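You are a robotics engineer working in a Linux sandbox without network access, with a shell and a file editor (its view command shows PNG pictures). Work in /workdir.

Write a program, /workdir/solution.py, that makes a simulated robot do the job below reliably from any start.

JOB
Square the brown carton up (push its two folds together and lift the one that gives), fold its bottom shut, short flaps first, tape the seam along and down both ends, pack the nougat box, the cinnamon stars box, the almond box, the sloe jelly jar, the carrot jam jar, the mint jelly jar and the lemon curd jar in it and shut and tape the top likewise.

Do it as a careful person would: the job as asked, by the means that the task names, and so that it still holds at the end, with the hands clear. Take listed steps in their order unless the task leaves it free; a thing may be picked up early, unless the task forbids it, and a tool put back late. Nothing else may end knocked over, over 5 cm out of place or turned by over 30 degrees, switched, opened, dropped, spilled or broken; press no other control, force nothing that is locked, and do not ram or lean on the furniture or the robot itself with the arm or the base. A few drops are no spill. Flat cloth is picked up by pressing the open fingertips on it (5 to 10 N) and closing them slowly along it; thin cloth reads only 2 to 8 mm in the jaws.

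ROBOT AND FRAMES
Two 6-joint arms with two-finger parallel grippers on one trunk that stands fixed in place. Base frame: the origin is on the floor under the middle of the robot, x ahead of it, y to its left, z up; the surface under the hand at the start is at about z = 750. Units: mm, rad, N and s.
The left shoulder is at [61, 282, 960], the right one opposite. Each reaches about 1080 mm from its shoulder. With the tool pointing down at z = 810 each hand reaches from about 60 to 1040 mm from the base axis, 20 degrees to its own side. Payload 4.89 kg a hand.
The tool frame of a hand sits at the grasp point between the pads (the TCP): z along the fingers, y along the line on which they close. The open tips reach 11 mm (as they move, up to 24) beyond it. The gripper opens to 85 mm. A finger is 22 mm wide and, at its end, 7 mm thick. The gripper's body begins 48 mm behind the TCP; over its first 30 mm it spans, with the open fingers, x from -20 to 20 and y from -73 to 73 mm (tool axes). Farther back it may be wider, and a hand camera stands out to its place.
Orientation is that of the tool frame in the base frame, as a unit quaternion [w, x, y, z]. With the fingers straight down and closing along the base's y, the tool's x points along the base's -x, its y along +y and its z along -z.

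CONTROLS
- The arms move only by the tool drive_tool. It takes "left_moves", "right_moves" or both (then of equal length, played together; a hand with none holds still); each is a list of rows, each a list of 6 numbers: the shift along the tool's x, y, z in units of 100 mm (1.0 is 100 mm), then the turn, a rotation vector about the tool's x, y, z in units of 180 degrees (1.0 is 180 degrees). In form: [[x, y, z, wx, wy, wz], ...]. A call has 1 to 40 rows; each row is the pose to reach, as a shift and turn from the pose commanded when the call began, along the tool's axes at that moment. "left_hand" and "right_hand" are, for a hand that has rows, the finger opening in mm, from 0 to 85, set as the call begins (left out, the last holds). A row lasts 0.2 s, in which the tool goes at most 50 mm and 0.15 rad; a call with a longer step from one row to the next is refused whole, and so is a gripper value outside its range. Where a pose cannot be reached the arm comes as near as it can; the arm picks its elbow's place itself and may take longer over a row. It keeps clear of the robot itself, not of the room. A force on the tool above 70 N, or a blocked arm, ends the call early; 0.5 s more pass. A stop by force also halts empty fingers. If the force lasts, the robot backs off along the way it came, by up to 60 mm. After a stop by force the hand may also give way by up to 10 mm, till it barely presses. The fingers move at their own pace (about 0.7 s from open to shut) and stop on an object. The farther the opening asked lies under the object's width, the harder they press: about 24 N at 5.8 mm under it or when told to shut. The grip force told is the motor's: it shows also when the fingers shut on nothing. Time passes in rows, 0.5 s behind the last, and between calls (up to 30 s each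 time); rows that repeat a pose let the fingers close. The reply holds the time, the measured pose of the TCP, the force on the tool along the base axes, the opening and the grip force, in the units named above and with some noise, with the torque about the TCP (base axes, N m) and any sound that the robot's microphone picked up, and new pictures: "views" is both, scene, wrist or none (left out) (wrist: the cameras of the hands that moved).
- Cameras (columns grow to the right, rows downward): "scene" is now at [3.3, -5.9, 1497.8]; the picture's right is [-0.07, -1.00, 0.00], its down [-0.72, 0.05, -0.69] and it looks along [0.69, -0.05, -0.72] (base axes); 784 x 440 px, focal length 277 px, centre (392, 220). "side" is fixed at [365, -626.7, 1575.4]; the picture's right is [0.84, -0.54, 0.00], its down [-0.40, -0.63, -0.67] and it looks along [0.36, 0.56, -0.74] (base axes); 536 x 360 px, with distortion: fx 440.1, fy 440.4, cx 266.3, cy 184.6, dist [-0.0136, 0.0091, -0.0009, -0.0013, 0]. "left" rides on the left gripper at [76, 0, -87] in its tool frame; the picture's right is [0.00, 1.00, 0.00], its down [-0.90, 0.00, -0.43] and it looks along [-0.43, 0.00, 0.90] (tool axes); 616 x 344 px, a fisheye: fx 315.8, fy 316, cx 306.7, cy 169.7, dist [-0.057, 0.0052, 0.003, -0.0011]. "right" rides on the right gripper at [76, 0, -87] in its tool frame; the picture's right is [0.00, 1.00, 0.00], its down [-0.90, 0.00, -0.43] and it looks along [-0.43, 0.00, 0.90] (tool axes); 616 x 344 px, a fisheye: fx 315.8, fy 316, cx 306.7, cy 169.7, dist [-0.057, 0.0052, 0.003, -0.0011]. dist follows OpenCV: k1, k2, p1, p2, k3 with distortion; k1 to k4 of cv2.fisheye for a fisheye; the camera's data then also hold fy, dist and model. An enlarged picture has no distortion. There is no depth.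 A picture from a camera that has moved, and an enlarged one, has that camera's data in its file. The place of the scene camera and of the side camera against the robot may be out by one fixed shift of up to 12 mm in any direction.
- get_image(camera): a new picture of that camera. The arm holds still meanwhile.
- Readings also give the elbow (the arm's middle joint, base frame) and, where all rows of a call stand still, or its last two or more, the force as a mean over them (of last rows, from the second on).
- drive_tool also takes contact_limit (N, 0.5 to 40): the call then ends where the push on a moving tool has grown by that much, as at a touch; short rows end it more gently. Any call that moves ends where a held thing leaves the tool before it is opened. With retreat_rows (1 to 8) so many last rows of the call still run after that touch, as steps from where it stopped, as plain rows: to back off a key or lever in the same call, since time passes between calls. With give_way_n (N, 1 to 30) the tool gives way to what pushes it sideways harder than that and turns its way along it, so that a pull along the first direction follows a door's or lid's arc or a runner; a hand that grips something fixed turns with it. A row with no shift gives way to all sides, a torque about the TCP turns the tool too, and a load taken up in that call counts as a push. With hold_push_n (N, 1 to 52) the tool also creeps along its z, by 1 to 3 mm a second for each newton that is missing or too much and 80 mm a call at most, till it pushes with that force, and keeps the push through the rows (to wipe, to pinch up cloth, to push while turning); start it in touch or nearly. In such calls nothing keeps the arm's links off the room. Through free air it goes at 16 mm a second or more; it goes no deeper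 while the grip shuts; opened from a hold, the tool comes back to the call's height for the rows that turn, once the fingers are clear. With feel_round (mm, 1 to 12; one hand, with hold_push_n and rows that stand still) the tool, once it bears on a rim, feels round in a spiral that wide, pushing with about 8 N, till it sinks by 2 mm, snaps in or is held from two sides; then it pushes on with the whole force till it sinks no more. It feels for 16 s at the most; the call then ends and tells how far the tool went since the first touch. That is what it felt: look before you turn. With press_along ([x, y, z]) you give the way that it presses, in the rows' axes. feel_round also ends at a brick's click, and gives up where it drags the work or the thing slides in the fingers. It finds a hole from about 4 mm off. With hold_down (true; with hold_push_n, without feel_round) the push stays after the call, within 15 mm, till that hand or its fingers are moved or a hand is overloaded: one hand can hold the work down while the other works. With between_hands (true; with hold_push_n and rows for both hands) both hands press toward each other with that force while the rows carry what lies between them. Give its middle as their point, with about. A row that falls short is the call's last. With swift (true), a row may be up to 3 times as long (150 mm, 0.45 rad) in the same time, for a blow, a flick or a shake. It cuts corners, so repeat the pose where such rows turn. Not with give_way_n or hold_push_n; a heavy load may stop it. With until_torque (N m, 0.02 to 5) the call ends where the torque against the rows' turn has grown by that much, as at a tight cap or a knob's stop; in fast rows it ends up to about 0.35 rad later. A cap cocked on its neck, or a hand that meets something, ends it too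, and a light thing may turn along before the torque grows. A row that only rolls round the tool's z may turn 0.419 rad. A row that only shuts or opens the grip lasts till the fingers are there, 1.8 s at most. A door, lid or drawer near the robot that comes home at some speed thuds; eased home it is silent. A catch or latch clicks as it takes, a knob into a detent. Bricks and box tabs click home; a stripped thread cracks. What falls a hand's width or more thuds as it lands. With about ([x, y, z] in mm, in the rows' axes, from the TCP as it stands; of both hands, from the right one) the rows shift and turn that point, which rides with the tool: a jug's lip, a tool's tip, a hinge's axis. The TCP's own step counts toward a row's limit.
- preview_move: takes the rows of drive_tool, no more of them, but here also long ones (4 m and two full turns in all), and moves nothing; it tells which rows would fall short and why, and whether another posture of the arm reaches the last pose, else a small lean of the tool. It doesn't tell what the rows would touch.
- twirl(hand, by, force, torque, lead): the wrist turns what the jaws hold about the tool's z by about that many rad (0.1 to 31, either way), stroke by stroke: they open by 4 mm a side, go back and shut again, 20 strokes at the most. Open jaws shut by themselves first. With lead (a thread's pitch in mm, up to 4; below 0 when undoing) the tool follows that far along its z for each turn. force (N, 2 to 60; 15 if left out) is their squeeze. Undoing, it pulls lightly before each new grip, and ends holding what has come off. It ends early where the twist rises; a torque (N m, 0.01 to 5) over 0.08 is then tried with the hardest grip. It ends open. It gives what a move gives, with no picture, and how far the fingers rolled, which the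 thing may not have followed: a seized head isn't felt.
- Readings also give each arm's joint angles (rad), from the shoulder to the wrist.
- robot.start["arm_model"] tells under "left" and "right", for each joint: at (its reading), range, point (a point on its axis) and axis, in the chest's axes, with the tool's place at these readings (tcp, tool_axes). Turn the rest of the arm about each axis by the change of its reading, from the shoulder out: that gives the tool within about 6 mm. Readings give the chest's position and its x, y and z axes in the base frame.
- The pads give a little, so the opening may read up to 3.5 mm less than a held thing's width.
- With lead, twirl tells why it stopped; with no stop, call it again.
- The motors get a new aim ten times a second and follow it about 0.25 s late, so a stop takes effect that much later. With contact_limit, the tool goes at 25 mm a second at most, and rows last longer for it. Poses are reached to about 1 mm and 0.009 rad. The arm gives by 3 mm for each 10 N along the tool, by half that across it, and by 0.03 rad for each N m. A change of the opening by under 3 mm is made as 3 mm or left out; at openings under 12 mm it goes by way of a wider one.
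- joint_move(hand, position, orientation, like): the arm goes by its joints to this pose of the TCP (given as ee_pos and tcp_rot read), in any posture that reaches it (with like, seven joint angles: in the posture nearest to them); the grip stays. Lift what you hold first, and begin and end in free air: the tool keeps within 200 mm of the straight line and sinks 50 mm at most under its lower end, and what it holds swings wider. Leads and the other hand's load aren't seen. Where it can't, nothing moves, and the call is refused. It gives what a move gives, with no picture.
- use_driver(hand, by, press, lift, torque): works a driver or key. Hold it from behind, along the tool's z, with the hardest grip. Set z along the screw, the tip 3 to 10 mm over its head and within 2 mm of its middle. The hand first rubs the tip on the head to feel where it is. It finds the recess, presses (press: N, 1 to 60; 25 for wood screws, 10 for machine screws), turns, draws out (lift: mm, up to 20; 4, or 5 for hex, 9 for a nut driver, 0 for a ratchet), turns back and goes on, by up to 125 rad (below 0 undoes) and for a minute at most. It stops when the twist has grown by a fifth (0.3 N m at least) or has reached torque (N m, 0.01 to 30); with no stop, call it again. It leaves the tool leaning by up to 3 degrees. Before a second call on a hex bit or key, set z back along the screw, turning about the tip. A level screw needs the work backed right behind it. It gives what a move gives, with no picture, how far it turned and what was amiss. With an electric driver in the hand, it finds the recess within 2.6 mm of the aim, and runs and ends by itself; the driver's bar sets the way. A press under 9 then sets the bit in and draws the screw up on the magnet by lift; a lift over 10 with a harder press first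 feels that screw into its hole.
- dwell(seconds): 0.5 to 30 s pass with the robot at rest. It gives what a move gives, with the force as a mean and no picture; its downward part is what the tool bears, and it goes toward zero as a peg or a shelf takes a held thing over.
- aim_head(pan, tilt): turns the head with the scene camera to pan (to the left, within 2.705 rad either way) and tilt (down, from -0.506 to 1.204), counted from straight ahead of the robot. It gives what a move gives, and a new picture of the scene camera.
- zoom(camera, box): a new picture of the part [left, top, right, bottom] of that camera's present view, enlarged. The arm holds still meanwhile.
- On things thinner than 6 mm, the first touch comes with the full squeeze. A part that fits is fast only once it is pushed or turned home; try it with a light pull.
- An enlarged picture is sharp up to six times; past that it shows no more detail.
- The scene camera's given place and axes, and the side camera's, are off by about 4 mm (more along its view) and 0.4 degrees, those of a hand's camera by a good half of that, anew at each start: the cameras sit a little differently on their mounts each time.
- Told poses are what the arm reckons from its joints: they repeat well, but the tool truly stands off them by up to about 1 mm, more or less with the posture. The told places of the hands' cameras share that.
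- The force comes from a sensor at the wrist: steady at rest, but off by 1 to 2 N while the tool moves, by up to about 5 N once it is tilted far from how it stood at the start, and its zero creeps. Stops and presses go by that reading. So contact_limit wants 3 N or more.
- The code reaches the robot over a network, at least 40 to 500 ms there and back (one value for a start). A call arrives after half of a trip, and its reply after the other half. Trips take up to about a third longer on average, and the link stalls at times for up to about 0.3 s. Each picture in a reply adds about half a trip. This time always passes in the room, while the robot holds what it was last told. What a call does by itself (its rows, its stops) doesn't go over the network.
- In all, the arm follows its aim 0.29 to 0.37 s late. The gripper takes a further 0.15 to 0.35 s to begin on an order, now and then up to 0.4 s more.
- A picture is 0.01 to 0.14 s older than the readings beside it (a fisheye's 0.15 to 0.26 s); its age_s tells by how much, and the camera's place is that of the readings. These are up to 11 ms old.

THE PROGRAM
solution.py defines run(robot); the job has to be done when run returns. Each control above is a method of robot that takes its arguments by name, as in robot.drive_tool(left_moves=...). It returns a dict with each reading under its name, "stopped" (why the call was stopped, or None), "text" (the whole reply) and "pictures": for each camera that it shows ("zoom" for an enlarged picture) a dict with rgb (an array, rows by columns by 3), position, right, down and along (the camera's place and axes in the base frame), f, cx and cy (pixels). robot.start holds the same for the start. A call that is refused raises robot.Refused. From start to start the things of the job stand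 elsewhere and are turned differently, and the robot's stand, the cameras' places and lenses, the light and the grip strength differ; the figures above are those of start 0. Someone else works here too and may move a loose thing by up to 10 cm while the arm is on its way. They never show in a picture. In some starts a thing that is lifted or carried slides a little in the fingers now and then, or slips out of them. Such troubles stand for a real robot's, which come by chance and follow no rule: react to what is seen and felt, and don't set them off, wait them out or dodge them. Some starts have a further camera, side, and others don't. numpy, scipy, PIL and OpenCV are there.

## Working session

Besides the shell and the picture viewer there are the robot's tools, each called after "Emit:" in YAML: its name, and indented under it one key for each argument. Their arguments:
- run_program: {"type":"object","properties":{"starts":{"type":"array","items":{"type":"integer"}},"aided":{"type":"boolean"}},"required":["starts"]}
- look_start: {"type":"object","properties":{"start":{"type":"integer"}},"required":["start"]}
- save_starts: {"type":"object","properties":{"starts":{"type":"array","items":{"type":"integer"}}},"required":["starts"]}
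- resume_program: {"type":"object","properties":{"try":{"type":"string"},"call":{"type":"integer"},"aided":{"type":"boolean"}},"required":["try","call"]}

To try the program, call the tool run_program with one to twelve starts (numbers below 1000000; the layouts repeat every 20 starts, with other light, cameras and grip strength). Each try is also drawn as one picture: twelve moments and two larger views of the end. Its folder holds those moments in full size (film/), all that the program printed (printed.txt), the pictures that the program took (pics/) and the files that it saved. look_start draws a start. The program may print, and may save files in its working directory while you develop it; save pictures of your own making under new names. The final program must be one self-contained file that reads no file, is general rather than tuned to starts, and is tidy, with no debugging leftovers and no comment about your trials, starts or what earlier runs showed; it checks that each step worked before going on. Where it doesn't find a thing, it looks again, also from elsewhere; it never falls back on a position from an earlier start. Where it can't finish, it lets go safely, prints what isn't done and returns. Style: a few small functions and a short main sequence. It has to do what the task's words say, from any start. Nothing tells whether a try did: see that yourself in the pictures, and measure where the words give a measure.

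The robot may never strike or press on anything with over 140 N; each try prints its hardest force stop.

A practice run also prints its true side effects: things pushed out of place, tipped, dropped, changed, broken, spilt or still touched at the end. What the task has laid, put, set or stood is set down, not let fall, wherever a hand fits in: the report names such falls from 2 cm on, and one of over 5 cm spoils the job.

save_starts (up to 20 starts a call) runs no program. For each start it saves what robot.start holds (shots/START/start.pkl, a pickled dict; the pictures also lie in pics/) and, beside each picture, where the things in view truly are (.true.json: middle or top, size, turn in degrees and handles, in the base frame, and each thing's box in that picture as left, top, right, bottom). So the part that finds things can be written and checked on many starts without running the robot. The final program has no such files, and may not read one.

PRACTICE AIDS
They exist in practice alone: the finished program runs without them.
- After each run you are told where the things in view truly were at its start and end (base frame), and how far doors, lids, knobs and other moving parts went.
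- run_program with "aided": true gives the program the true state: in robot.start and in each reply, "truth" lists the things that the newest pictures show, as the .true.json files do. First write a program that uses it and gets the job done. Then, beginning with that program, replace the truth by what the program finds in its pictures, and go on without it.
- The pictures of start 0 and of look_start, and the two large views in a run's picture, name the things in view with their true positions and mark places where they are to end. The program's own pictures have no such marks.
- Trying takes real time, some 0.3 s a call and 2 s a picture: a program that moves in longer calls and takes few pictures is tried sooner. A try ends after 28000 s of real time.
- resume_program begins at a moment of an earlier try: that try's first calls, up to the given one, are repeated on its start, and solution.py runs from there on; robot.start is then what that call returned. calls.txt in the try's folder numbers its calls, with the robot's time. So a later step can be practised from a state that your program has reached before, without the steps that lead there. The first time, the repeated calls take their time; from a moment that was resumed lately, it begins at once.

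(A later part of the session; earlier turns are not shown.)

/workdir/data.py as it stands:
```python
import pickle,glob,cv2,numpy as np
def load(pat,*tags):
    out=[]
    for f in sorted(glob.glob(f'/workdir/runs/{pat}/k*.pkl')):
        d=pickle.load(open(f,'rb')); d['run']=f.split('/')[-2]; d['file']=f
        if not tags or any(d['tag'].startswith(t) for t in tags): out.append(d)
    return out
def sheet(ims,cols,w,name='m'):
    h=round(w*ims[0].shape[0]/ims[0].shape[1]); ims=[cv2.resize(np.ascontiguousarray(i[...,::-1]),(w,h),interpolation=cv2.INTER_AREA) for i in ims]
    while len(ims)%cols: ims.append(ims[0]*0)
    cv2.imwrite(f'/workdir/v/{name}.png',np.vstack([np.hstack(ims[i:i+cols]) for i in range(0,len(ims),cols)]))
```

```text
truly, at the start (base frame, mm): brown carton middle [605.0, 87.0, 764.0], turned -90.0 degrees; nougat box middle [633.0, -419.0, 792.0], turned -172.0 degrees; brown carton inside top [563.0, 87.0, 838.0], turned -90.0 degrees; cinnamon stars box middle [723.0, -419.0, 792.0], turned -15.0 degrees; almond box middle [547.0, -393.0, 792.0], turned 32.0 degrees; sloe jelly jar middle [774.0, 324.0, 794.0], turned -116.0 degrees; carrot jam jar middle [548.0, 265.0, 794.0], turned -54.0 degrees; mint jelly jar middle [607.0, 356.0, 794.0], turned -147.0 degrees; lemon curd jar middle [691.0, 256.0, 794.0], turned -62.0 degrees; red tape gun middle [608.0, -254.0, 791.0], turned 3.0 degrees; brown carton right bottom flap middle [524.0, -90.0, 766.0], turned to -0.0 degrees (shut 90.0, open 0.0); brown carton left wall middle [605.0, 120.0, 770.0], turned to 2.0 degrees (shut 90.0, open 0.0); brown carton left bottom flap middle [524.0, 120.0, 770.0], turned to 0.0 degrees (shut 90.0, open 0.0); brown carton back bottom flap middle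 [520.0, -58.0, 773.0], turned to 0.0 degrees (shut 90.0, open 0.0); brown carton right wall middle [605.0, -90.0, 766.0], turned to 2.0 degrees (shut 90.0, open 0.0); brown carton back wall middle [605.0, -58.0, 773.0], turned to 178.0 degrees (shut 90.0, open 0.0)
truly, at the end (base frame, mm): brown carton middle [558.0, -83.0, 812.0], turned 178.0 degrees; nougat box middle [562.0, 39.0, 795.0], turned 179.0 degrees; brown carton inside top [561.0, -8.0, 770.0], turned 178.0 degrees; cinnamon stars box middle [559.0, -57.0, 795.0], turned -2.0 degrees; almond box middle [561.0, -6.0, 795.0], turned -2.0 degrees; sloe jelly jar middle [625.0, -40.0, 801.0], turned -124.0 degrees; carrot jam jar middle [497.0, 21.0, 801.0], turned -62.0 degrees; mint jelly jar middle [495.0, -37.0, 801.0], turned -145.0 degrees; lemon curd jar middle [627.0, 19.0, 801.0], turned -58.0 degrees; red tape gun middle [611.0, -255.0, 791.0], turned 3.0 degrees; brown carton front top flap middle [560.0, -46.0, 860.0], turned to 90.3 degrees (shut 90.0, open 0.0); brown carton right top flap middle [491.0, -6.0, 856.0], turned to 90.0 degrees (shut 90.0, open 0.0); brown carton left top flap middle [631.0, -10.0, 856.0], turned to 90.0 degrees (shut 90.0, open 0.0); brown carton back top flap middle [562.0, 29.0, 860.0], turned to 90.3 degrees (shut 90.0, open 0.0); brown carton back wall middle [563.0, 66.0, 812.0], turned to 90.0 degrees (shut 90.0, open 0.0)
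truly, parts that move: brown carton right bottom flap turns from 90 (shut) to 0 (open) degrees: -0 at the start, -0 to 98.6 on the way, 89.7 at the end; brown carton left wall turns from 90 (shut) to 0 (open) degrees: 2 at the start, 2 to 95.1 on the way, 90 at the end; brown carton left bottom flap turns from 90 (shut) to 0 (open) degrees: 0 at the start, -2.3 to 98.3 on the way, 89.7 at the end; brown carton back bottom flap turns from 90 (shut) to 0 (open) degrees: 0 at the start, -1.2 to 90.6 on the way, 90.1 at the end; brown carton right wall turns from 90 (shut) to 0 (open) degrees: 2 at the start, 2 to 95.1 on the way, 90 at the end; brown carton back wall turns from 90 (shut) to 0 (open) degrees: 178 at the start, 84.9 to 178 on the way, 90 at the end; brown carton left top flap turns from 90 (shut) to 0 (open) degrees: 0 at the start, 0 to 96.5 on the way, 90 at the end; brown carton front bottom flap turns from 90 (shut) to 0 (open) degrees: -0 at the start, -1.5 to 90.3 on the way, 90 at the end

start 108: the program ran to its end; ended at 539 s after 242 calls; force stops 0; side effects: none; picture: runs/045_start108/film.png
truly, at the start (base frame, mm): brown carton middle [655.0, 137.0, 764.0], turned -90.0 degrees; nougat box middle [594.0, -329.0, 792.0], turned -135.0 degrees; brown carton inside top [613.0, 137.0, 838.0], turned -90.0 degrees; cinnamon stars box middle [753.0, -330.0, 792.0], turned -90.0 degrees; almond box middle [819.0, -330.0, 792.0], turned -90.0 degrees; sloe jelly jar middle [577.0, 336.0, 794.0], turned 128.0 degrees; carrot jam jar middle [672.0, 383.0, 794.0], turned 150.0 degrees; mint jelly jar middle [751.0, 307.0, 794.0], turned -79.0 degrees; lemon curd jar middle [827.0, 354.0, 794.0], turned 176.0 degrees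; red tape gun middle [658.0, -204.0, 791.0], turned 3.0 degrees; brown carton right bottom flap middle [574.0, -40.0, 766.0], turned to -0.0 degrees (shut 90.0, open 0.0); brown carton back bottom flap middle [570.0, -8.0, 773.0], turned to 0.0 degrees (shut 90.0, open 0.0); brown carton back wall middle [655.0, -8.0, 773.0], turned to 178.0 degrees (shut 90.0, open 0.0); brown carton back top flap middle [740.0, -8.0, 773.0], turned to 0.0 degrees (shut 90.0, open 0.0); parcel work board middle [665.0, 20.0, 756.0], turned -90.0 degrees; brown carton left wall middle [655.0, 170.0, 770.0], turned to 2.0 degrees (shut 90.0, open 0.0)
truly, at the end (base frame, mm): brown carton middle [608.0, -35.0, 812.0], turned 177.0 degrees; nougat box middle [615.0, 86.0, 795.0], turned 177.0 degrees; brown carton inside top [612.0, 39.0, 770.0], turned 177.0 degrees; cinnamon stars box middle [610.0, -7.0, 795.0], turned 177.0 degrees; almond box middle [614.0, 39.0, 795.0], turned -3.0 degrees; sloe jelly jar middle [547.0, 74.0, 801.0], turned 115.0 degrees; carrot jam jar middle [545.0, 14.0, 801.0], turned 161.0 degrees; mint jelly jar middle [677.0, 64.0, 801.0], turned -75.0 degrees; lemon curd jar middle [676.0, 8.0, 801.0], turned 167.0 degrees; red tape gun middle [669.0, -202.0, 791.0], turned 3.0 degrees; brown carton back top flap middle [613.0, 76.0, 860.0], turned to 90.3 degrees (shut 90.0, open 0.0); brown carton back wall middle [615.0, 113.0, 812.0], turned to 90.1 degrees (shut 90.0, open 0.0); brown carton right top flap middle [542.0, 42.0, 856.0], turned to 90.0 degrees (shut 90.0, open 0.0); brown carton front top flap middle [610.0, 2.0, 860.0], turned to 90.3 degrees (shut 90.0, open 0.0); brown carton left top flap middle [681.0, 36.0, 856.0], turned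 to 90.0 degrees (shut 90.0, open 0.0); brown carton right wall middle [505.0, 44.0, 812.0], turned to 89.9 degrees (shut 90.0, open 0.0)
truly, parts that move: brown carton right bottom flap turns from 90 (shut) to 0 (open) degrees: -0 at the start, -0 to 99.1 on the way, 89.7 at the end; brown carton back bottom flap turns from 90 (shut) to 0 (open) degrees: 0 at the start, -0.5 to 90.6 on the way, 90 at the end; brown carton back wall turns from 90 (shut) to 0 (open) degrees: 178 at the start, 85.3 to 178 on the way, 90.1 at the end; brown carton back top flap turns from 90 (shut) to 0 (open) degrees: 0 at the start, -35.1 to 90.9 on the way, 90.3 at the end; brown carton left wall turns from 90 (shut) to 0 (open) degrees: 2 at the start, 2 to 94.7 on the way, 89.9 at the end; brown carton left bottom flap turns from 90 (shut) to 0 (open) degrees: 0 at the start, -2.2 to 98.2 on the way, 89.7 at the end; brown carton front bottom flap turns from 90 (shut) to 0 (open) degrees: -0 at the start, -0.2 to 90.3 on the way, 90 at the end; brown carton right wall turns from 90 (shut) to 0 (open) degrees: 2 at the start, 2 to 92.2 on the way, 89.9 at the end

start 110: the program ran to its end; ended at 543 s after 256 calls; force stops 0; side effects: none; picture: runs/045_start110/film.png
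truly, at the start (base frame, mm): brown carton middle [605.0, 87.0, 764.0], turned -90.0 degrees; nougat box middle [556.0, -412.0, 792.0], turned 80.0 degrees; brown carton inside top [563.0, 87.0, 838.0], turned -90.0 degrees; cinnamon stars box middle [669.0, -412.0, 792.0], turned -132.0 degrees; almond box middle [769.0, -380.0, 792.0], turned -90.0 degrees; sloe jelly jar middle [500.0, 222.0, 794.0], turned -95.0 degrees; carrot jam jar middle [556.0, 335.0, 794.0], turned 108.0 degrees; mint jelly jar middle [654.0, 286.0, 794.0], turned 81.0 degrees; lemon curd jar middle [742.0, 348.0, 794.0], turned -23.0 degrees; red tape gun middle [608.0, -254.0, 791.0], turned 3.0 degrees; brown carton back bottom flap middle [520.0, -58.0, 773.0], turned to 0.0 degrees (shut 90.0, open 0.0); brown carton back wall middle [605.0, -58.0, 773.0], turned to 178.0 degrees (shut 90.0, open 0.0); parcel work board middle [615.0, -30.0, 756.0], turned -90.0 degrees; brown carton back top flap middle [690.0, -58.0, 773.0], turned to 0.0 degrees (shut 90.0, open 0.0); brown carton front bottom flap middle [520.0, 87.0, 764.0], turned to -0.0 degrees (shut 90.0, open 0.0); brown carton left bottom flap middle [524.0, 120.0, 770.0], turned to 0.0 degrees (shut 90.0, open 0.0)
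truly, at the end (base frame, mm): brown carton middle [556.0, -75.0, 812.0], turned 177.0 degrees; nougat box middle [561.0, 49.0, 795.0], turned -3.0 degrees; brown carton inside top [559.0, 0.0, 770.0], turned 177.0 degrees; cinnamon stars box middle [555.0, -48.0, 795.0], turned 177.0 degrees; almond box middle [558.0, 2.0, 795.0], turned -3.0 degrees; sloe jelly jar middle [495.0, 35.0, 801.0], turned -134.0 degrees; carrot jam jar middle [490.0, -24.0, 801.0], turned 110.0 degrees; mint jelly jar middle [626.0, 28.0, 801.0], turned 75.0 degrees; lemon curd jar middle [624.0, -31.0, 801.0], turned -32.0 degrees; red tape gun middle [609.0, -252.0, 791.0], turned 3.0 degrees; brown carton front top flap middle [557.0, -38.0, 860.0], turned to 90.3 degrees (shut 90.0, open 0.0); brown carton back top flap middle [561.0, 37.0, 860.0], turned to 90.3 degrees (shut 90.0, open 0.0); brown carton right top flap middle [489.0, 3.0, 856.0], turned to 90.0 degrees (shut 90.0, open 0.0); brown carton back wall middle [563.0, 74.0, 812.0], turned to 90.1 degrees (shut 90.0, open 0.0); brown carton left top flap middle [629.0, -4.0, 856.0], turned to 90.0 degrees (shut 90.0, open 0.0)
truly, parts that move: brown carton back bottom flap turns from 90 (shut) to 0 (open) degrees: 0 at the start, -1.5 to 90.6 on the way, 90 at the end; brown carton back wall turns from 90 (shut) to 0 (open) degrees: 178 at the start, 85.3 to 178 on the way, 90.1 at the end; brown carton back top flap turns from 90 (shut) to 0 (open) degrees: 0 at the start, -35.3 to 90.8 on the way, 90.3 at the end; brown carton front bottom flap turns from 90 (shut) to 0 (open) degrees: -0 at the start, -1.5 to 90.3 on the way, 90 at the end; brown carton left bottom flap turns from 90 (shut) to 0 (open) degrees: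 0 at the start, -2.2 to 98.8 on the way, 89.7 at the end; brown carton left wall turns from 90 (shut) to 0 (open) degrees: 2 at the start, 2 to 94.7 on the way, 89.9 at the end; brown carton right bottom flap turns from 90 (shut) to 0 (open) degrees: -0 at the start, -0 to 99.3 on the way, 89.9 at the end; brown carton right wall turns from 90 (shut) to 0 (open) degrees: 2 at the start, 2 to 92.5 on the way, 89.9 at the end

start 111: the program ran to its end; ended at 565 s after 236 calls; force stops 0; side effects: none; picture: runs/045_start111/film.png
truly, at the start (base frame, mm): nougat box middle [629.0, -443.0, 792.0], turned -90.0 degrees; brown carton inside top [558.0, 25.0, 838.0], turned -90.0 degrees; cinnamon stars box middle [701.0, -467.0, 792.0], turned 61.0 degrees; almond box middle [761.0, -444.0, 792.0], turned -90.0 degrees; sloe jelly jar middle [717.0, 283.0, 794.0], turned -167.0 degrees; carrot jam jar middle [580.0, 245.0, 794.0], turned -106.0 degrees; mint jelly jar middle [670.0, 184.0, 794.0], turned -19.0 degrees; lemon curd jar middle [749.0, 171.0, 794.0], turned 167.0 degrees; brown carton left bottom flap middle [520.0, 58.0, 770.0], turned to 0.0 degrees (shut 90.0, open 0.0); brown carton left wall middle [601.0, 57.0, 770.0], turned to 2.0 degrees (shut 90.0, open 0.0); brown carton front bottom flap middle [515.0, 25.0, 764.0], turned to -0.0 degrees (shut 90.0, open 0.0); brown carton left top flap middle [682.0, 56.0, 770.0], turned to 0.0 degrees (shut 90.0, open 0.0); brown carton front top flap middle [686.0, 24.0, 764.0], turned to -0.0 degrees (shut 90.0, open 0.0); red tape gun middle [601.0, -317.0, 791.0], turned 3.0 degrees; parcel work board middle [610.0, -93.0, 756.0], turned -90.0 degrees; brown carton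 back bottom flap middle [514.0, -120.0, 773.0], turned to 0.0 degrees (shut 90.0, open 0.0)
truly, at the end (base frame, mm): brown carton middle [553.0, -75.0, 812.0], turned 177.0 degrees; nougat box middle [559.0, 46.0, 795.0], turned -2.0 degrees; brown carton inside top [557.0, -1.0, 770.0], turned 177.0 degrees; cinnamon stars box middle [552.0, -49.0, 795.0], turned 177.0 degrees; almond box middle [555.0, 1.0, 795.0], turned 177.0 degrees; sloe jelly jar middle [623.0, 27.0, 801.0], turned -163.0 degrees; carrot jam jar middle [492.0, 34.0, 801.0], turned -116.0 degrees; mint jelly jar middle [490.0, -24.0, 801.0], turned -16.0 degrees; lemon curd jar middle [620.0, -31.0, 801.0], turned 143.0 degrees; red tape gun middle [603.0, -315.0, 791.0], turned 2.0 degrees; brown carton front top flap middle [555.0, -39.0, 860.0], turned to 90.3 degrees (shut 90.0, open 0.0); brown carton back top flap middle [558.0, 36.0, 860.0], turned to 90.3 degrees (shut 90.0, open 0.0); brown carton right top flap middle [487.0, 2.0, 856.0], turned to 90.0 degrees (shut 90.0, open 0.0); brown carton left top flap middle [626.0, -5.0, 856.0], turned to 90.0 degrees (shut 90.0, open 0.0); brown carton back wall middle [560.0, 73.0, 812.0], turned to 90.1 degrees (shut 90.0, open 0.0); parcel work board middle [610.0, -93.0, 756.0], turned -90.0 degrees
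truly, parts that move: brown carton left bottom flap turns from 90 (shut) to 0 (open) degrees: 0 at the start, -2.2 to 99.7 on the way, 89.7 at the end; brown carton left wall turns from 90 (shut) to 0 (open) degrees: 2 at the start, 2 to 94.9 on the way, 89.9 at the end; brown carton front bottom flap turns from 90 (shut) to 0 (open) degrees: -0 at the start, -1.5 to 90.3 on the way, 90 at the end; brown carton left top flap turns from 90 (shut) to 0 (open) degrees: 0 at the start, 0 to 97.3 on the way, 90 at the end; brown carton front top flap turns from 90 (shut) to 0 (open) degrees: -0 at the start, -35.4 to 90.3 on the way, 90.3 at the end; brown carton back bottom flap turns from 90 (shut) to 0 (open) degrees: 0 at the start, -1.5 to 90.6 on the way, 90 at the end; brown carton right bottom flap turns from 90 (shut) to 0 (open) degrees: -0 at the start, -0 to 101.2 on the way, 89.7 at the end; brown carton right wall turns from 90 (shut) to 0 (open) degrees: 2 at the start, 2 to 94.9 on the way, 89.9 at the end

start 113: the program ran to its end; ended at 546 s after 229 calls; force stops 0; side effects: none; picture: runs/045_start113/film.png
truly, at the start (base frame, mm): nougat box middle [611.0, -325.0, 792.0], turned -143.0 degrees; brown carton inside top [613.0, 137.0, 838.0], turned -90.0 degrees; cinnamon stars box middle [753.0, -330.0, 792.0], turned -90.0 degrees; almond box middle [828.0, -367.0, 792.0], turned 14.0 degrees; sloe jelly jar middle [677.0, 387.0, 794.0], turned 116.0 degrees; carrot jam jar middle [592.0, 359.0, 794.0], turned 45.0 degrees; mint jelly jar middle [796.0, 404.0, 794.0], turned 7.0 degrees; lemon curd jar middle [746.0, 303.0, 794.0], turned 130.0 degrees; brown carton back bottom flap middle [570.0, -8.0,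 773.0], turned to 0.0 degrees (shut 90.0, open 0.0); red tape gun middle [658.0, -204.0, 791.0], turned 3.0 degrees; brown carton back wall middle [655.0, -8.0, 773.0], turned to 178.0 degrees (shut 90.0, open 0.0); parcel work board middle [665.0, 20.0, 756.0], turned -90.0 degrees; brown carton back top flap middle [740.0, -8.0, 773.0], turned to 0.0 degrees (shut 90.0, open 0.0); brown carton left bottom flap middle [574.0, 170.0, 770.0], turned to 0.0 degrees (shut 90.0, open 0.0); brown carton front bottom flap middle [570.0, 137.0, 764.0], turned to -0.0 degrees (shut 90.0, open 0.0); brown carton left wall middle [655.0, 170.0, 770.0], turned to 2.0 degrees (shut 90.0, open 0.0)
truly, at the end (base frame, mm): brown carton middle [607.0, -29.0, 812.0], turned 179.0 degrees; nougat box middle [608.0, 93.0, 797.0], turned 179.0 degrees; brown carton inside top [609.0, 45.0, 770.0], turned 179.0 degrees; cinnamon stars box middle [606.0, 1.0, 795.0], turned 179.0 degrees; almond box middle [606.0, 44.0, 795.0], turned -1.0 degrees; sloe jelly jar middle [540.0, 17.0, 801.0], turned 121.0 degrees; carrot jam jar middle [541.0, 76.0, 801.0], turned 38.0 degrees; mint jelly jar middle [672.0, 14.0, 801.0], turned -4.0 degrees; lemon curd jar middle [672.0, 75.0, 801.0], turned 135.0 degrees; red tape gun middle [660.0, -202.0, 791.0], turned 3.0 degrees; brown carton back top flap middle [610.0, 82.0, 860.0], turned to 90.3 degrees (shut 90.0, open 0.0); brown carton back wall middle [611.0, 119.0, 812.0], turned to 90.1 degrees (shut 90.0, open 0.0); brown carton right top flap middle [539.0, 47.0, 856.0], turned to 90.0 degrees (shut 90.0, open 0.0); brown carton front top flap middle [608.0, 7.0, 860.0], turned to 90.3 degrees (shut 90.0, open 0.0); brown carton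 left top flap middle [679.0, 43.0, 856.0], turned to 90.0 degrees (shut 90.0, open 0.0); brown carton right wall middle [502.0, 48.0, 812.0], turned to 89.9 degrees (shut 90.0, open 0.0)
truly, parts that move: brown carton back bottom flap turns from 90 (shut) to 0 (open) degrees: 0 at the start, -1.5 to 90.6 on the way, 90 at the end; brown carton back wall turns from 90 (shut) to 0 (open) degrees: 178 at the start, 84.9 to 178 on the way, 90.1 at the end; brown carton back top flap turns from 90 (shut) to 0 (open) degrees: 0 at the start, -36.3 to 90.9 on the way, 90.3 at the end; brown carton left bottom flap turns from 90 (shut) to 0 (open) degrees: 0 at the start, -1.3 to 99.1 on the way, 89.7 at the end; brown carton front bottom flap turns from 90 (shut) to 0 (open) degrees: -0 at the start, -1.3 to 90.3 on the way, 90 at the end; brown carton left wall turns from 90 (shut) to 0 (open) degrees: 2 at the start, 2 to 95.1 on the way, 89.9 at the end; brown carton right bottom flap turns from 90 (shut) to 0 (open) degrees: -0 at the start, -0 to 100.1 on the way, 89.9 at the end; brown carton right top flap turns from 90 (shut) to 0 (open) degrees: -0 at the start, -0 to 98.7 on the way, 90 at the end

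start 114: the program ran to its end; ended at 496 s after 230 calls; force stops 0; side effects: none; picture: runs/045_start114/film.png
truly, at the start (base frame, mm): brown carton middle [649.0, 102.0, 764.0], turned -90.0 degrees; nougat box middle [612.0, -365.0, 792.0], turned 34.0 degrees; brown carton inside top [607.0, 102.0, 838.0], turned -90.0 degrees; cinnamon stars box middle [745.0, -366.0, 792.0], turned -90.0 degrees; almond box middle [811.0, -367.0, 792.0], turned -90.0 degrees; sloe jelly jar middle [827.0, 370.0, 794.0], turned 162.0 degrees; carrot jam jar middle [615.0, 295.0, 794.0], turned -74.0 degrees; mint jelly jar middle [539.0, 282.0, 794.0], turned 78.0 degrees; lemon curd jar middle [718.0, 270.0, 794.0], turned -20.0 degrees; red tape gun middle [651.0, -240.0, 791.0], turned 3.0 degrees; brown carton left bottom flap middle [568.0, 135.0, 770.0], turned to 0.0 degrees (shut 90.0, open 0.0); brown carton front bottom flap middle [564.0, 102.0, 764.0], turned to -0.0 degrees (shut 90.0, open 0.0); brown carton left wall middle [649.0, 134.0, 770.0], turned to 2.0 degrees (shut 90.0, open 0.0); brown carton left top flap middle [730.0, 134.0, 770.0], turned to 0.0 degrees (shut 90.0, open 0.0); brown carton right wall middle [648.0, -76.0, 766.0], turned to 2.0 degrees (shut 90.0, open 0.0); brown carton right bottom flap middle [567.0, -76.0, 766.0], turned to -0.0 degrees (shut 90.0, open 0.0)
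truly, at the end (base frame, mm): brown carton middle [600.0, -67.0, 812.0], turned 178.0 degrees; nougat box middle [604.0, 55.0, 795.0], turned -2.0 degrees; brown carton inside top [603.0, 7.0, 770.0], turned 178.0 degrees; cinnamon stars box middle [602.0, -37.0, 795.0], turned 178.0 degrees; almond box middle [604.0, 6.0, 795.0], turned -3.0 degrees; sloe jelly jar middle [667.0, -25.0, 801.0], turned 152.0 degrees; carrot jam jar middle [538.0, -18.0, 801.0], turned -55.0 degrees; mint jelly jar middle [539.0, 39.0, 801.0], turned 70.0 degrees; lemon curd jar middle [670.0, 33.0, 801.0], turned -17.0 degrees; red tape gun middle [653.0, -242.0, 791.0], turned 2.0 degrees; brown carton front top flap middle [601.0, -31.0, 860.0], turned to 90.3 degrees (shut 90.0, open 0.0); brown carton back top flap middle [604.0, 44.0, 860.0], turned to 90.3 degrees (shut 90.0, open 0.0); brown carton back wall middle [605.0, 81.0, 812.0], turned to 90.1 degrees (shut 90.0, open 0.0); brown carton right top flap middle [533.0, 9.0, 856.0], turned to 90.0 degrees (shut 90.0, open 0.0); brown carton left top flap middle [672.0, 5.0, 856.0], turned to 90.0 degrees (shut 90.0, open 0.0)
truly, parts that move: brown carton left bottom flap turns from 90 (shut) to 0 (open) degrees: 0 at the start, -1.5 to 98.8 on the way, 89.7 at the end; brown carton front bottom flap turns from 90 (shut) to 0 (open) degrees: -0 at the start, -1.5 to 90.3 on the way, 90 at the end; brown carton left wall turns from 90 (shut) to 0 (open) degrees: 2 at the start, 2 to 95.1 on the way, 89.9 at the end; brown carton left top flap turns from 90 (shut) to 0 (open) degrees: 0 at the start, 0 to 97.1 on the way, 90 at the end; brown carton right wall turns from 90 (shut) to 0 (open) degrees: 2 at the start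, 2 to 92.5 on the way, 89.9 at the end; brown carton right bottom flap turns from 90 (shut) to 0 (open) degrees: -0 at the start, -0 to 99.2 on the way, 89.9 at the end; brown carton back top flap turns from 90 (shut) to 0 (open) degrees: 0 at the start, -35.4 to 90.8 on the way, 90.3 at the end; brown carton back wall turns from 90 (shut) to 0 (open) degrees: 178 at the start, 84.9 to 178 on the way, 90.1 at the end

start 117: the program ran to its end; ended at 512 s after 231 calls; force stops 0; side effects: none; picture: runs/045_start117/film.png
truly, at the start (base frame, mm): brown carton middle [599.0, 32.0, 764.0], turned -90.0 degrees; nougat box middle [553.0, -463.0, 792.0], turned 3.0 degrees; brown carton inside top [557.0, 32.0, 838.0], turned -90.0 degrees; cinnamon stars box middle [748.0, -119.0, 792.0], turned -73.0 degrees; almond box middle [700.0, -426.0, 792.0], turned 12.0 degrees; sloe jelly jar middle [773.0, 301.0, 794.0], turned -153.0 degrees; carrot jam jar middle [521.0, 233.0, 794.0], turned 78.0 degrees; mint jelly jar middle [741.0, 185.0, 794.0], turned -158.0 degrees; lemon curd jar middle [619.0, 267.0, 794.0], turned -23.0 degrees; brown carton back bottom flap middle [514.0, -113.0, 773.0], turned to 0.0 degrees (shut 90.0, open 0.0); brown carton back wall middle [599.0, -113.0, 773.0], turned to 178.0 degrees (shut 90.0, open 0.0); red tape gun middle [601.0, -309.0, 791.0], turned 3.0 degrees; parcel work board middle [609.0, -86.0, 756.0], turned -90.0 degrees; brown carton back top flap middle [684.0, -114.0, 773.0], turned to 0.0 degrees (shut 90.0, open 0.0); brown carton front bottom flap middle [514.0, 32.0, 764.0], turned to -0.0 degrees (shut 90.0, open 0.0); brown carton left bottom flap middle [518.0, 65.0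, 770.0], turned to 0.0 degrees (shut 90.0, open 0.0)
truly, at the end (base frame, mm): brown carton middle [551.0, -81.0, 812.0], turned 177.0 degrees; nougat box middle [556.0, 40.0, 795.0], turned -3.0 degrees; brown carton inside top [554.0, -7.0, 770.0], turned 177.0 degrees; cinnamon stars box middle [553.0, -53.0, 795.0], turned 177.0 degrees; almond box middle [554.0, -6.0, 795.0], turned -3.0 degrees; sloe jelly jar middle [618.0, -42.0, 801.0], turned -162.0 degrees; carrot jam jar middle [490.0, 26.0, 801.0], turned 70.0 degrees; mint jelly jar middle [621.0, 20.0, 801.0], turned -35.0 degrees; lemon curd jar middle [487.0, -34.0, 801.0], turned -20.0 degrees; red tape gun middle [602.0, -311.0, 791.0], turned 2.0 degrees; brown carton front top flap middle [553.0, -44.0, 860.0], turned to 90.3 degrees (shut 90.0, open 0.0); brown carton left top flap middle [624.0, -10.0, 856.0], turned to 90.0 degrees (shut 90.0, open 0.0); brown carton right top flap middle [484.0, -4.0, 856.0], turned to 90.0 degrees (shut 90.0, open 0.0); brown carton back top flap middle [556.0, 30.0, 860.0], turned to 90.3 degrees (shut 90.0, open 0.0); brown carton back wall middle [558.0, 67.0, 812.0], turned to 90.2 degrees (shut 90.0, open 0.0); parcel work board middle [609.0, -86.0, 756.0], turned -90.0 degrees
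truly, parts that move: brown carton back bottom flap turns from 90 (shut) to 0 (open) degrees: 0 at the start, -1.4 to 90.5 on the way, 90 at the end; brown carton back wall turns from 90 (shut) to 0 (open) degrees: 178 at the start, 85 to 178 on the way, 90.2 at the end; brown carton back top flap turns from 90 (shut) to 0 (open) degrees: 0 at the start, -35.5 to 90.8 on the way, 90.3 at the end; brown carton front bottom flap turns from 90 (shut) to 0 (open) degrees: -0 at the start, -1.4 to 90.3 on the way, 90 at the end; brown carton left bottom flap turns from 90 (shut) to 0 (open) degrees: 0 at the start, -1.9 to 98.6 on the way, 89.7 at the end; brown carton right bottom flap turns from 90 (shut) to 0 (open) degrees: -0 at the start, -0 to 100 on the way, 89.9 at the end; brown carton left wall turns from 90 (shut) to 0 (open) degrees: 2 at the start, 2 to 95 on the way, 89.8 at the end; brown carton right top flap turns from 90 (shut) to 0 (open) degrees: -0 at the start, -0 to 97.3 on the way, 90 at the end

start 118: the program ran to its end; ended at 552 s after 226 calls; force stops 0; side effects: none; picture: runs/045_start118/film.png
truly, at the start (base frame, mm): brown carton middle [551.0, 150.0, 764.0], turned -90.0 degrees; nougat box middle [580.0, -317.0, 792.0], turned -90.0 degrees; brown carton inside top [508.0, 150.0, 838.0], turned -90.0 degrees; cinnamon stars box middle [646.0, -318.0, 792.0], turned -90.0 degrees; almond box middle [715.0, -335.0, 792.0], turned 83.0 degrees; sloe jelly jar middle [694.0, 357.0, 794.0], turned 6.0 degrees; carrot jam jar middle [474.0, 334.0, 794.0], turned -88.0 degrees; mint jelly jar middle [578.0, 391.0, 794.0], turned 141.0 degrees; lemon curd jar middle [614.0, 300.0, 794.0], turned -10.0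 degrees; red tape gun middle [552.0, -191.0, 791.0], turned 3.0 degrees; brown carton back wall middle [550.0, 5.0, 773.0], turned to 178.0 degrees (shut 90.0, open 0.0); brown carton back top flap middle [635.0, 5.0, 773.0], turned to 0.0 degrees (shut 90.0, open 0.0); brown carton back bottom flap middle [465.0, 6.0, 773.0], turned to 0.0 degrees (shut 90.0, open 0.0); brown carton left top flap middle [632.0, 182.0, 770.0], turned to 0.0 degrees (shut 90.0, open 0.0); parcel work board middle [560.0, 33.0, 756.0], turned -90.0 degrees; brown carton left wall middle [551.0, 183.0, 770.0], turned to 2.0 degrees (shut 90.0, open 0.0)
truly, at the end (base frame, mm): brown carton middle [530.0, -17.0, 812.0], turned 178.0 degrees; nougat box middle [534.0, 105.0, 795.0], turned 178.0 degrees; brown carton inside top [533.0, 58.0, 770.0], turned 178.0 degrees; cinnamon stars box middle [530.0, 13.0, 795.0], turned 178.0 degrees; almond box middle [531.0, 59.0, 795.0], turned -2.0 degrees; sloe jelly jar middle [597.0, 27.0, 801.0], turned -3.0 degrees; carrot jam jar middle [468.0, 91.0, 801.0], turned -95.0 degrees; mint jelly jar middle [466.0, 33.0, 801.0], turned 174.0 degrees; lemon curd jar middle [600.0, 87.0, 801.0], turned -6.0 degrees; red tape gun middle [555.0, -188.0, 791.0], turned 3.0 degrees; brown carton back top flap middle [534.0, 95.0, 860.0], turned to 90.3 degrees (shut 90.0, open 0.0); brown carton back wall middle [536.0, 132.0, 812.0], turned to 90.1 degrees (shut 90.0, open 0.0); brown carton right top flap middle [463.0, 60.0, 856.0], turned to 90.0 degrees (shut 90.0, open 0.0); brown carton left top flap middle [603.0, 55.0, 856.0], turned to 90.0 degrees (shut 90.0, open 0.0); brown carton front top flap middle [531.0, 20.0, 860.0], turned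 to 90.3 degrees (shut 90.0, open 0.0); brown carton right wall middle [426.0, 62.0, 812.0], turned to 89.9 degrees (shut 90.0, open 0.0)
truly, parts that move: brown carton back wall turns from 90 (shut) to 0 (open) degrees: 178 at the start, 85.5 to 178 on the way, 90.1 at the end; brown carton back top flap turns from 90 (shut) to 0 (open) degrees: 0 at the start, -36.3 to 90.7 on the way, 90.3 at the end; brown carton back bottom flap turns from 90 (shut) to 0 (open) degrees: 0 at the start, -1.5 to 90.5 on the way, 90 at the end; brown carton left top flap turns from 90 (shut) to 0 (open) degrees: 0 at the start, 0 to 95.4 on the way, 90 at the end; brown carton left wall turns from 90 (shut) to 0 (open) degrees: 2 at the start, 2 to 94.5 on the way, 89.9 at the end; brown carton left bottom flap turns from 90 (shut) to 0 (open) degrees: 0 at the start, -1.3 to 97.9 on the way, 89.7 at the end; brown carton front bottom flap turns from 90 (shut) to 0 (open) degrees: -0 at the start, -1.5 to 90.3 on the way, 90 at the end; brown carton front top flap turns from 90 (shut) to 0 (open) degrees: -0 at the start, -35 to 90.3 on the way, 90.3 at the end

start 119: the program ran to its end; ended at 504 s after 234 calls; force stops 0; side effects: none; picture: runs/045_start119/film.png
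truly, at the start (base frame, mm): brown carton middle [555.0, 137.0, 764.0], turned -90.0 degrees; nougat box middle [507.0, -314.0, 792.0], turned 170.0 degrees; brown carton inside top [513.0, 137.0, 838.0], turned -90.0 degrees; cinnamon stars box middle [634.0, -357.0, 792.0], turned 108.0 degrees; almond box middle [719.0, -330.0, 792.0], turned -90.0 degrees; sloe jelly jar middle [659.0, 302.0, 794.0], turned 71.0 degrees; carrot jam jar middle [637.0, 379.0, 794.0], turned -60.0 degrees; mint jelly jar middle [539.0, 406.0, 794.0], turned 53.0 degrees; lemon curd jar middle [450.0, 315.0, 794.0], turned -62.0 degrees; red tape gun middle [558.0, -204.0, 791.0], turned 3.0 degrees; brown carton back wall middle [555.0, -8.0, 773.0], turned to 178.0 degrees (shut 90.0, open 0.0); brown carton back bottom flap middle [470.0, -7.0, 773.0], turned to 0.0 degrees (shut 90.0, open 0.0); brown carton back top flap middle [640.0, -8.0, 773.0], turned to 0.0 degrees (shut 90.0, open 0.0); parcel work board middle [565.0, 20.0, 756.0], turned -90.0 degrees; brown carton left wall middle [555.0, 170.0, 770.0], turned to 2.0 degrees (shut 90.0, open 0.0); brown carton left top flap middle [636.0, 170.0, 770.0], turned to 0.0 degrees (shut 90.0, open 0.0)
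truly, at the end (base frame, mm): brown carton middle [529.0, -34.0, 812.0], turned 177.0 degrees; nougat box middle [534.0, 87.0, 795.0], turned 177.0 degrees; brown carton inside top [533.0, 40.0, 770.0], turned 177.0 degrees; cinnamon stars box middle [530.0, -6.0, 795.0], turned 177.0 degrees; almond box middle [532.0, 42.0, 795.0], turned 177.0 degrees; sloe jelly jar middle [596.0, 8.0, 801.0], turned 77.0 degrees; carrot jam jar middle [598.0, 66.0, 801.0], turned -57.0 degrees; mint jelly jar middle [466.0, 14.0, 801.0], turned 56.0 degrees; lemon curd jar middle [469.0, 74.0, 801.0], turned -71.0 degrees; red tape gun middle [558.0, -206.0, 791.0], turned 3.0 degrees; brown carton back top flap middle [535.0, 78.0, 860.0], turned to 90.3 degrees (shut 90.0, open 0.0); brown carton back wall middle [537.0, 114.0, 812.0], turned to 90.1 degrees (shut 90.0, open 0.0); brown carton front top flap middle [531.0, 3.0, 860.0], turned to 90.3 degrees (shut 90.0, open 0.0); brown carton right top flap middle [463.0, 44.0, 856.0], turned to 90.0 degrees (shut 90.0, open 0.0); brown carton left top flap middle [603.0, 37.0, 856.0], turned to 90.0 degrees (shut 90.0, open 0.0)
truly, parts that move: brown carton back wall turns from 90 (shut) to 0 (open) degrees: 178 at the start, 84.7 to 178 on the way, 90.1 at the end; brown carton back bottom flap turns from 90 (shut) to 0 (open) degrees: 0 at the start, -1.5 to 90.6 on the way, 90 at the end; brown carton back top flap turns from 90 (shut) to 0 (open) degrees: 0 at the start, -34.9 to 90.8 on the way, 90.3 at the end; brown carton left wall turns from 90 (shut) to 0 (open) degrees: 2 at the start, 2 to 95.3 on the way, 89.9 at the end; brown carton left top flap turns from 90 (shut) to 0 (open) degrees: 0 at the start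, 0 to 97.3 on the way, 90 at the end; brown carton left bottom flap turns from 90 (shut) to 0 (open) degrees: 0 at the start, -2.1 to 97.8 on the way, 89.7 at the end; brown carton front bottom flap turns from 90 (shut) to 0 (open) degrees: -0 at the start, -1.5 to 90.3 on the way, 90 at the end; brown carton front top flap turns from 90 (shut) to 0 (open) degrees: -0 at the start, -35.2 to 90.3 on the way, 90.3 at the end
```

```bash
cd /workdir; cp -r n old6; for s in 103 104 106 107 108 110 111 113 114 117 118 119; do echo "--- $s $(tail -2 runs/045_start$s/log.txt | tr '\n' ' ')"; awk '/^== /{step=$0} /Trouble|seek|straight False|taped min/{ if (step !~ /set the cam|find the/ || /Trouble/) print substr(step,4,22) " | " substr($0,1,($0 ~ /taped/)?30:120)}' runs/045_start$s/log.txt; done | sed 's/   */ /g' | awk '/taped/{t=t " " $(NF-2) "/" $NF; next} /^---/{if(t)print "  tape" t; t=""} {print} END{print "  tape" t}'
```

```text
tape the bottom #188 t | Trouble: the tape does not lie along the seam and down both ends
tape the bottom #188 t | Trouble: the tape does not lie along the seam and down both ends
tape the bottom #189 t | Trouble: stopped in row 18 (right hand): the held thing left the tool; the commanded pose is now the measured one
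tape the bottom #189 t | seek tape g w32 [640.3 -264.2 815.0] err [-2.3 1.3 y0.2]
tape the bottom #46 t1 | Trouble: the tape does not lie along the seam and down both ends
pack the cinnamon star | seek cinnam w37 wL- [662.6 -331.1 822.0] err [-1.4 0.9 y-0.3]
tape the bottom #199 t | Trouble: the tape does not lie along the seam and down both ends
pack the mint jelly ja | Trouble: stopped in row 5 (left hand): the held thing left the tool; the commanded pose is now the measured one
tape the bottom #202 t | Trouble: stopped in row 20 (right hand): the held thing left the tool; the commanded pose is now the measured one
tape the bottom #202 t | seek tape g w29 [643.1 -282.1 815.0] err [-1.6 0.6 y-0.9]
tape the bottom #44 t1 | Trouble: the tape does not lie along the seam and down both ends
tape the bottom #193 t | Trouble: the tape does not lie along the seam and down both ends
pack the mint jelly ja | seek mint j w19 wL-11 [751.2 117.5 826.0] err [-0.8 1.5 mint ]
tape the bottom #44 t1 | Trouble: the tape does not lie along the seam and down both ends
  tape taped./w3252 mean/7 mean/1 mean/8 mean/2 taped./w2836 mean/8 mean/1 mean/8 mean/3 taped./w3370 -0.01/0.52: -0.01/0.53: mean/8 mean/1 mean/8 mean/2 taped./w2959 mean/8 mean/8 mean/8 mean/1 taped./w2994 mean/8 mean/1 mean/8 mean/2 taped./w2844 mean/8 mean/1 mean/9 mean/2 taped./w3197 mean/8 mean/1 mean/8 mean/2 taped./w3017 mean/7 mean/1 mean/8 mean/2 taped./w2873 mean/7 mean/1 mean/7 mean/2 taped./w2969 mean/8 mean/1 mean/8 mean/2 taped./w3003 mean/8 mean/1 mean/8 mean/3 taped./w2878 mean/8 mean/1 mean/8 mean/2
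```

```bash
cd /workdir && python3 - <<'EOF'
from data import *
ims=[]
for s in (103,104,106,107,108,110,111,113,114,117,118,119):
    D=load(f'045_start{s}','tape the top'); z=[d for d in D if d['cam']=='zoom'][-1]; w=[d for d in D if d['cam']=='left'][-1]
    ims+=[z['pic']['rgb'][40:400,150:630],cv2.resize(w['pic']['rgb'][:,80:540],(480,360))]
sheet(ims,6,260)
EOF
```

```text
Traceback (most recent call last):
  File "<stdin>", line 4, in <module>
IndexError: list index out of range
```

View /workdir/v/m.png

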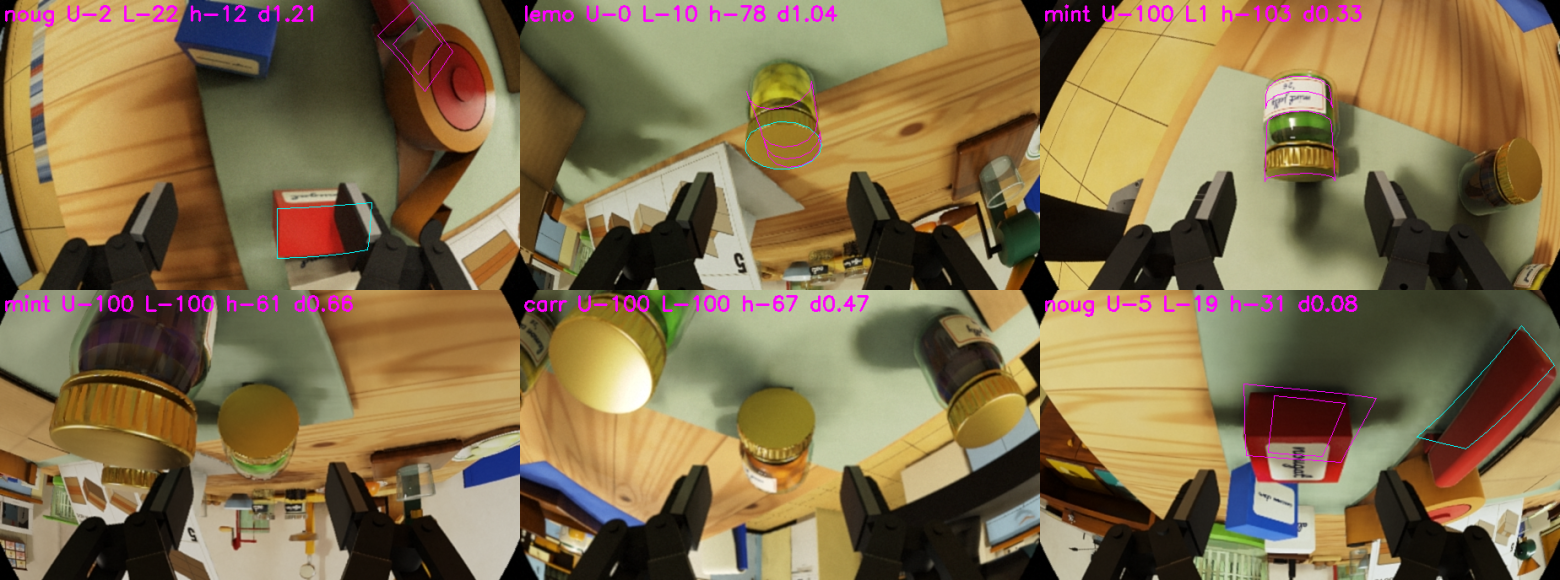

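```bash
cd /workdir && for s in 103 104 106 107 108 110 111 113 114 117 118 119; do echo "--- $s"; grep -E "^== tape|Trouble|   taped|straight False|carton.*(90, 90, 90, 90)|carton False.*45, 88" runs/045_start$s/log.txt | awk '/^== tape/{p=1} p' | sed -E 's/ +carton (True|False) (bottom up|upright) \(([0-9]+).*q([0-9\/]+).*/[\1 \3 \4]/; s/ +taped min ([-0-9.]+) mean ([-0-9.]+).*/t\1,\2/; s/== tape the bottom (#[0-9]+).*/\n\1/; s/Trouble: (.{20}).*/TROUBLE(\1)/' | tr '\n' ' '; echo; done
```

```text
--- 103
 #44 [False 45 32/36] [True 90 34/34] t0.63,0.73 t0.09,0.17 [True 90 32/24]  #188 [False 45 26/42] [False 45 30/33] TROUBLE(the tape does not li) [False 45 29/33] [False 45 29/34] TROUBLE(the tape does not li) [True 90 35/33] t0.53,0.74 t0.20,0.24 
--- 104
 #44 [False 45 28/39] [True 90 36/33] t0.66,0.75 t0.12,0.22 [True 90 36/21]  #189 [False 45 28/42] TROUBLE(stopped in row 18 (r) [True 90 34/33] t0.65,0.76 t0.26,0.31 
--- 106
 #46 [False 45 30/39] [True 90 32/29] t-0.01,0.52 TROUBLE(the tape does not li) [True 90 32/30] t-0.01,0.53 [False 90 30/32] [True 90 30/27] t0.73,0.79 t0.13,0.20 [True 90 34/22]  #231 [False 45 33/44] [True 90 32/33] t0.71,0.79 t0.20,0.25 
--- 107
 #71 [False 45 27/38] [True 90 30/29] t0.72,0.76 t0.08,0.15 [True 90 30/16]  #217 [False 45 26/42] [True 90 33/32] t0.70,0.75 t0.15,0.18 
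--- 108
 #48 [False 45 37/41] [True 90 36/33] t0.65,0.75 t0.13,0.20 [True 90 37/23]  #199 [False 45 29/43] [False 45 30/35] TROUBLE(the tape does not li) [True 90 32/33] t0.65,0.77 t0.23,0.25 
--- 110
 #45 [False 45 31/40] [True 90 33/32] t0.74,0.81 t0.09,0.16 [True 90 36/18] TROUBLE(stopped in row 5 (le)  #202 [False 45 32/43] TROUBLE(stopped in row 20 (r) [True 90 30/31] t0.73,0.82 t0.23,0.24 
--- 111
 #44 [False 45 33/42] [False 45 32/34] TROUBLE(the tape does not li) [True 90 35/35] t0.69,0.78 t0.09,0.19 [True 90 34/23]  #193 [False 45 33/44] [False 45 29/31] TROUBLE(the tape does not li) [True 90 32/31] t0.64,0.78 t0.21,0.27 
--- 113
 #45 [False 45 33/40] [True 90 33/31] t0.64,0.73 t0.11,0.19 [True 90 35/20]  #190 [False 45 30/46] [True 90 41/36] t0.65,0.73 t0.19,0.24 
--- 114
 #44 [False 45 32/38] [True 90 32/30] t0.60,0.69 t0.11,0.16 [True 90 29/22]  #190 [False 45 32/44] [True 90 36/32] t0.57,0.68 t0.15,0.20 
--- 117
 #45 [False 45 32/41] [True 90 33/33] t0.68,0.77 t0.09,0.17 [True 90 36/18]  #193 [False 45 33/43] [True 90 32/33] t0.64,0.76 t0.22,0.25 
--- 118
 #44 [False 45 31/38] [True 90 29/29] t0.67,0.78 t0.08,0.20 [True 90 34/20]  #188 [False 45 32/43] [True 90 37/35] t0.61,0.77 t0.30,0.32 
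--- 119
 #44 [False 45 30/40] [False 45 31/33] TROUBLE(the tape does not li) [True 90 32/32] t0.66,0.73 t0.11,0.20 [True 90 32/25]  #195 [False 45 27/41] [True 90 35/31] t0.54,0.73 t0.22,0.25 
```

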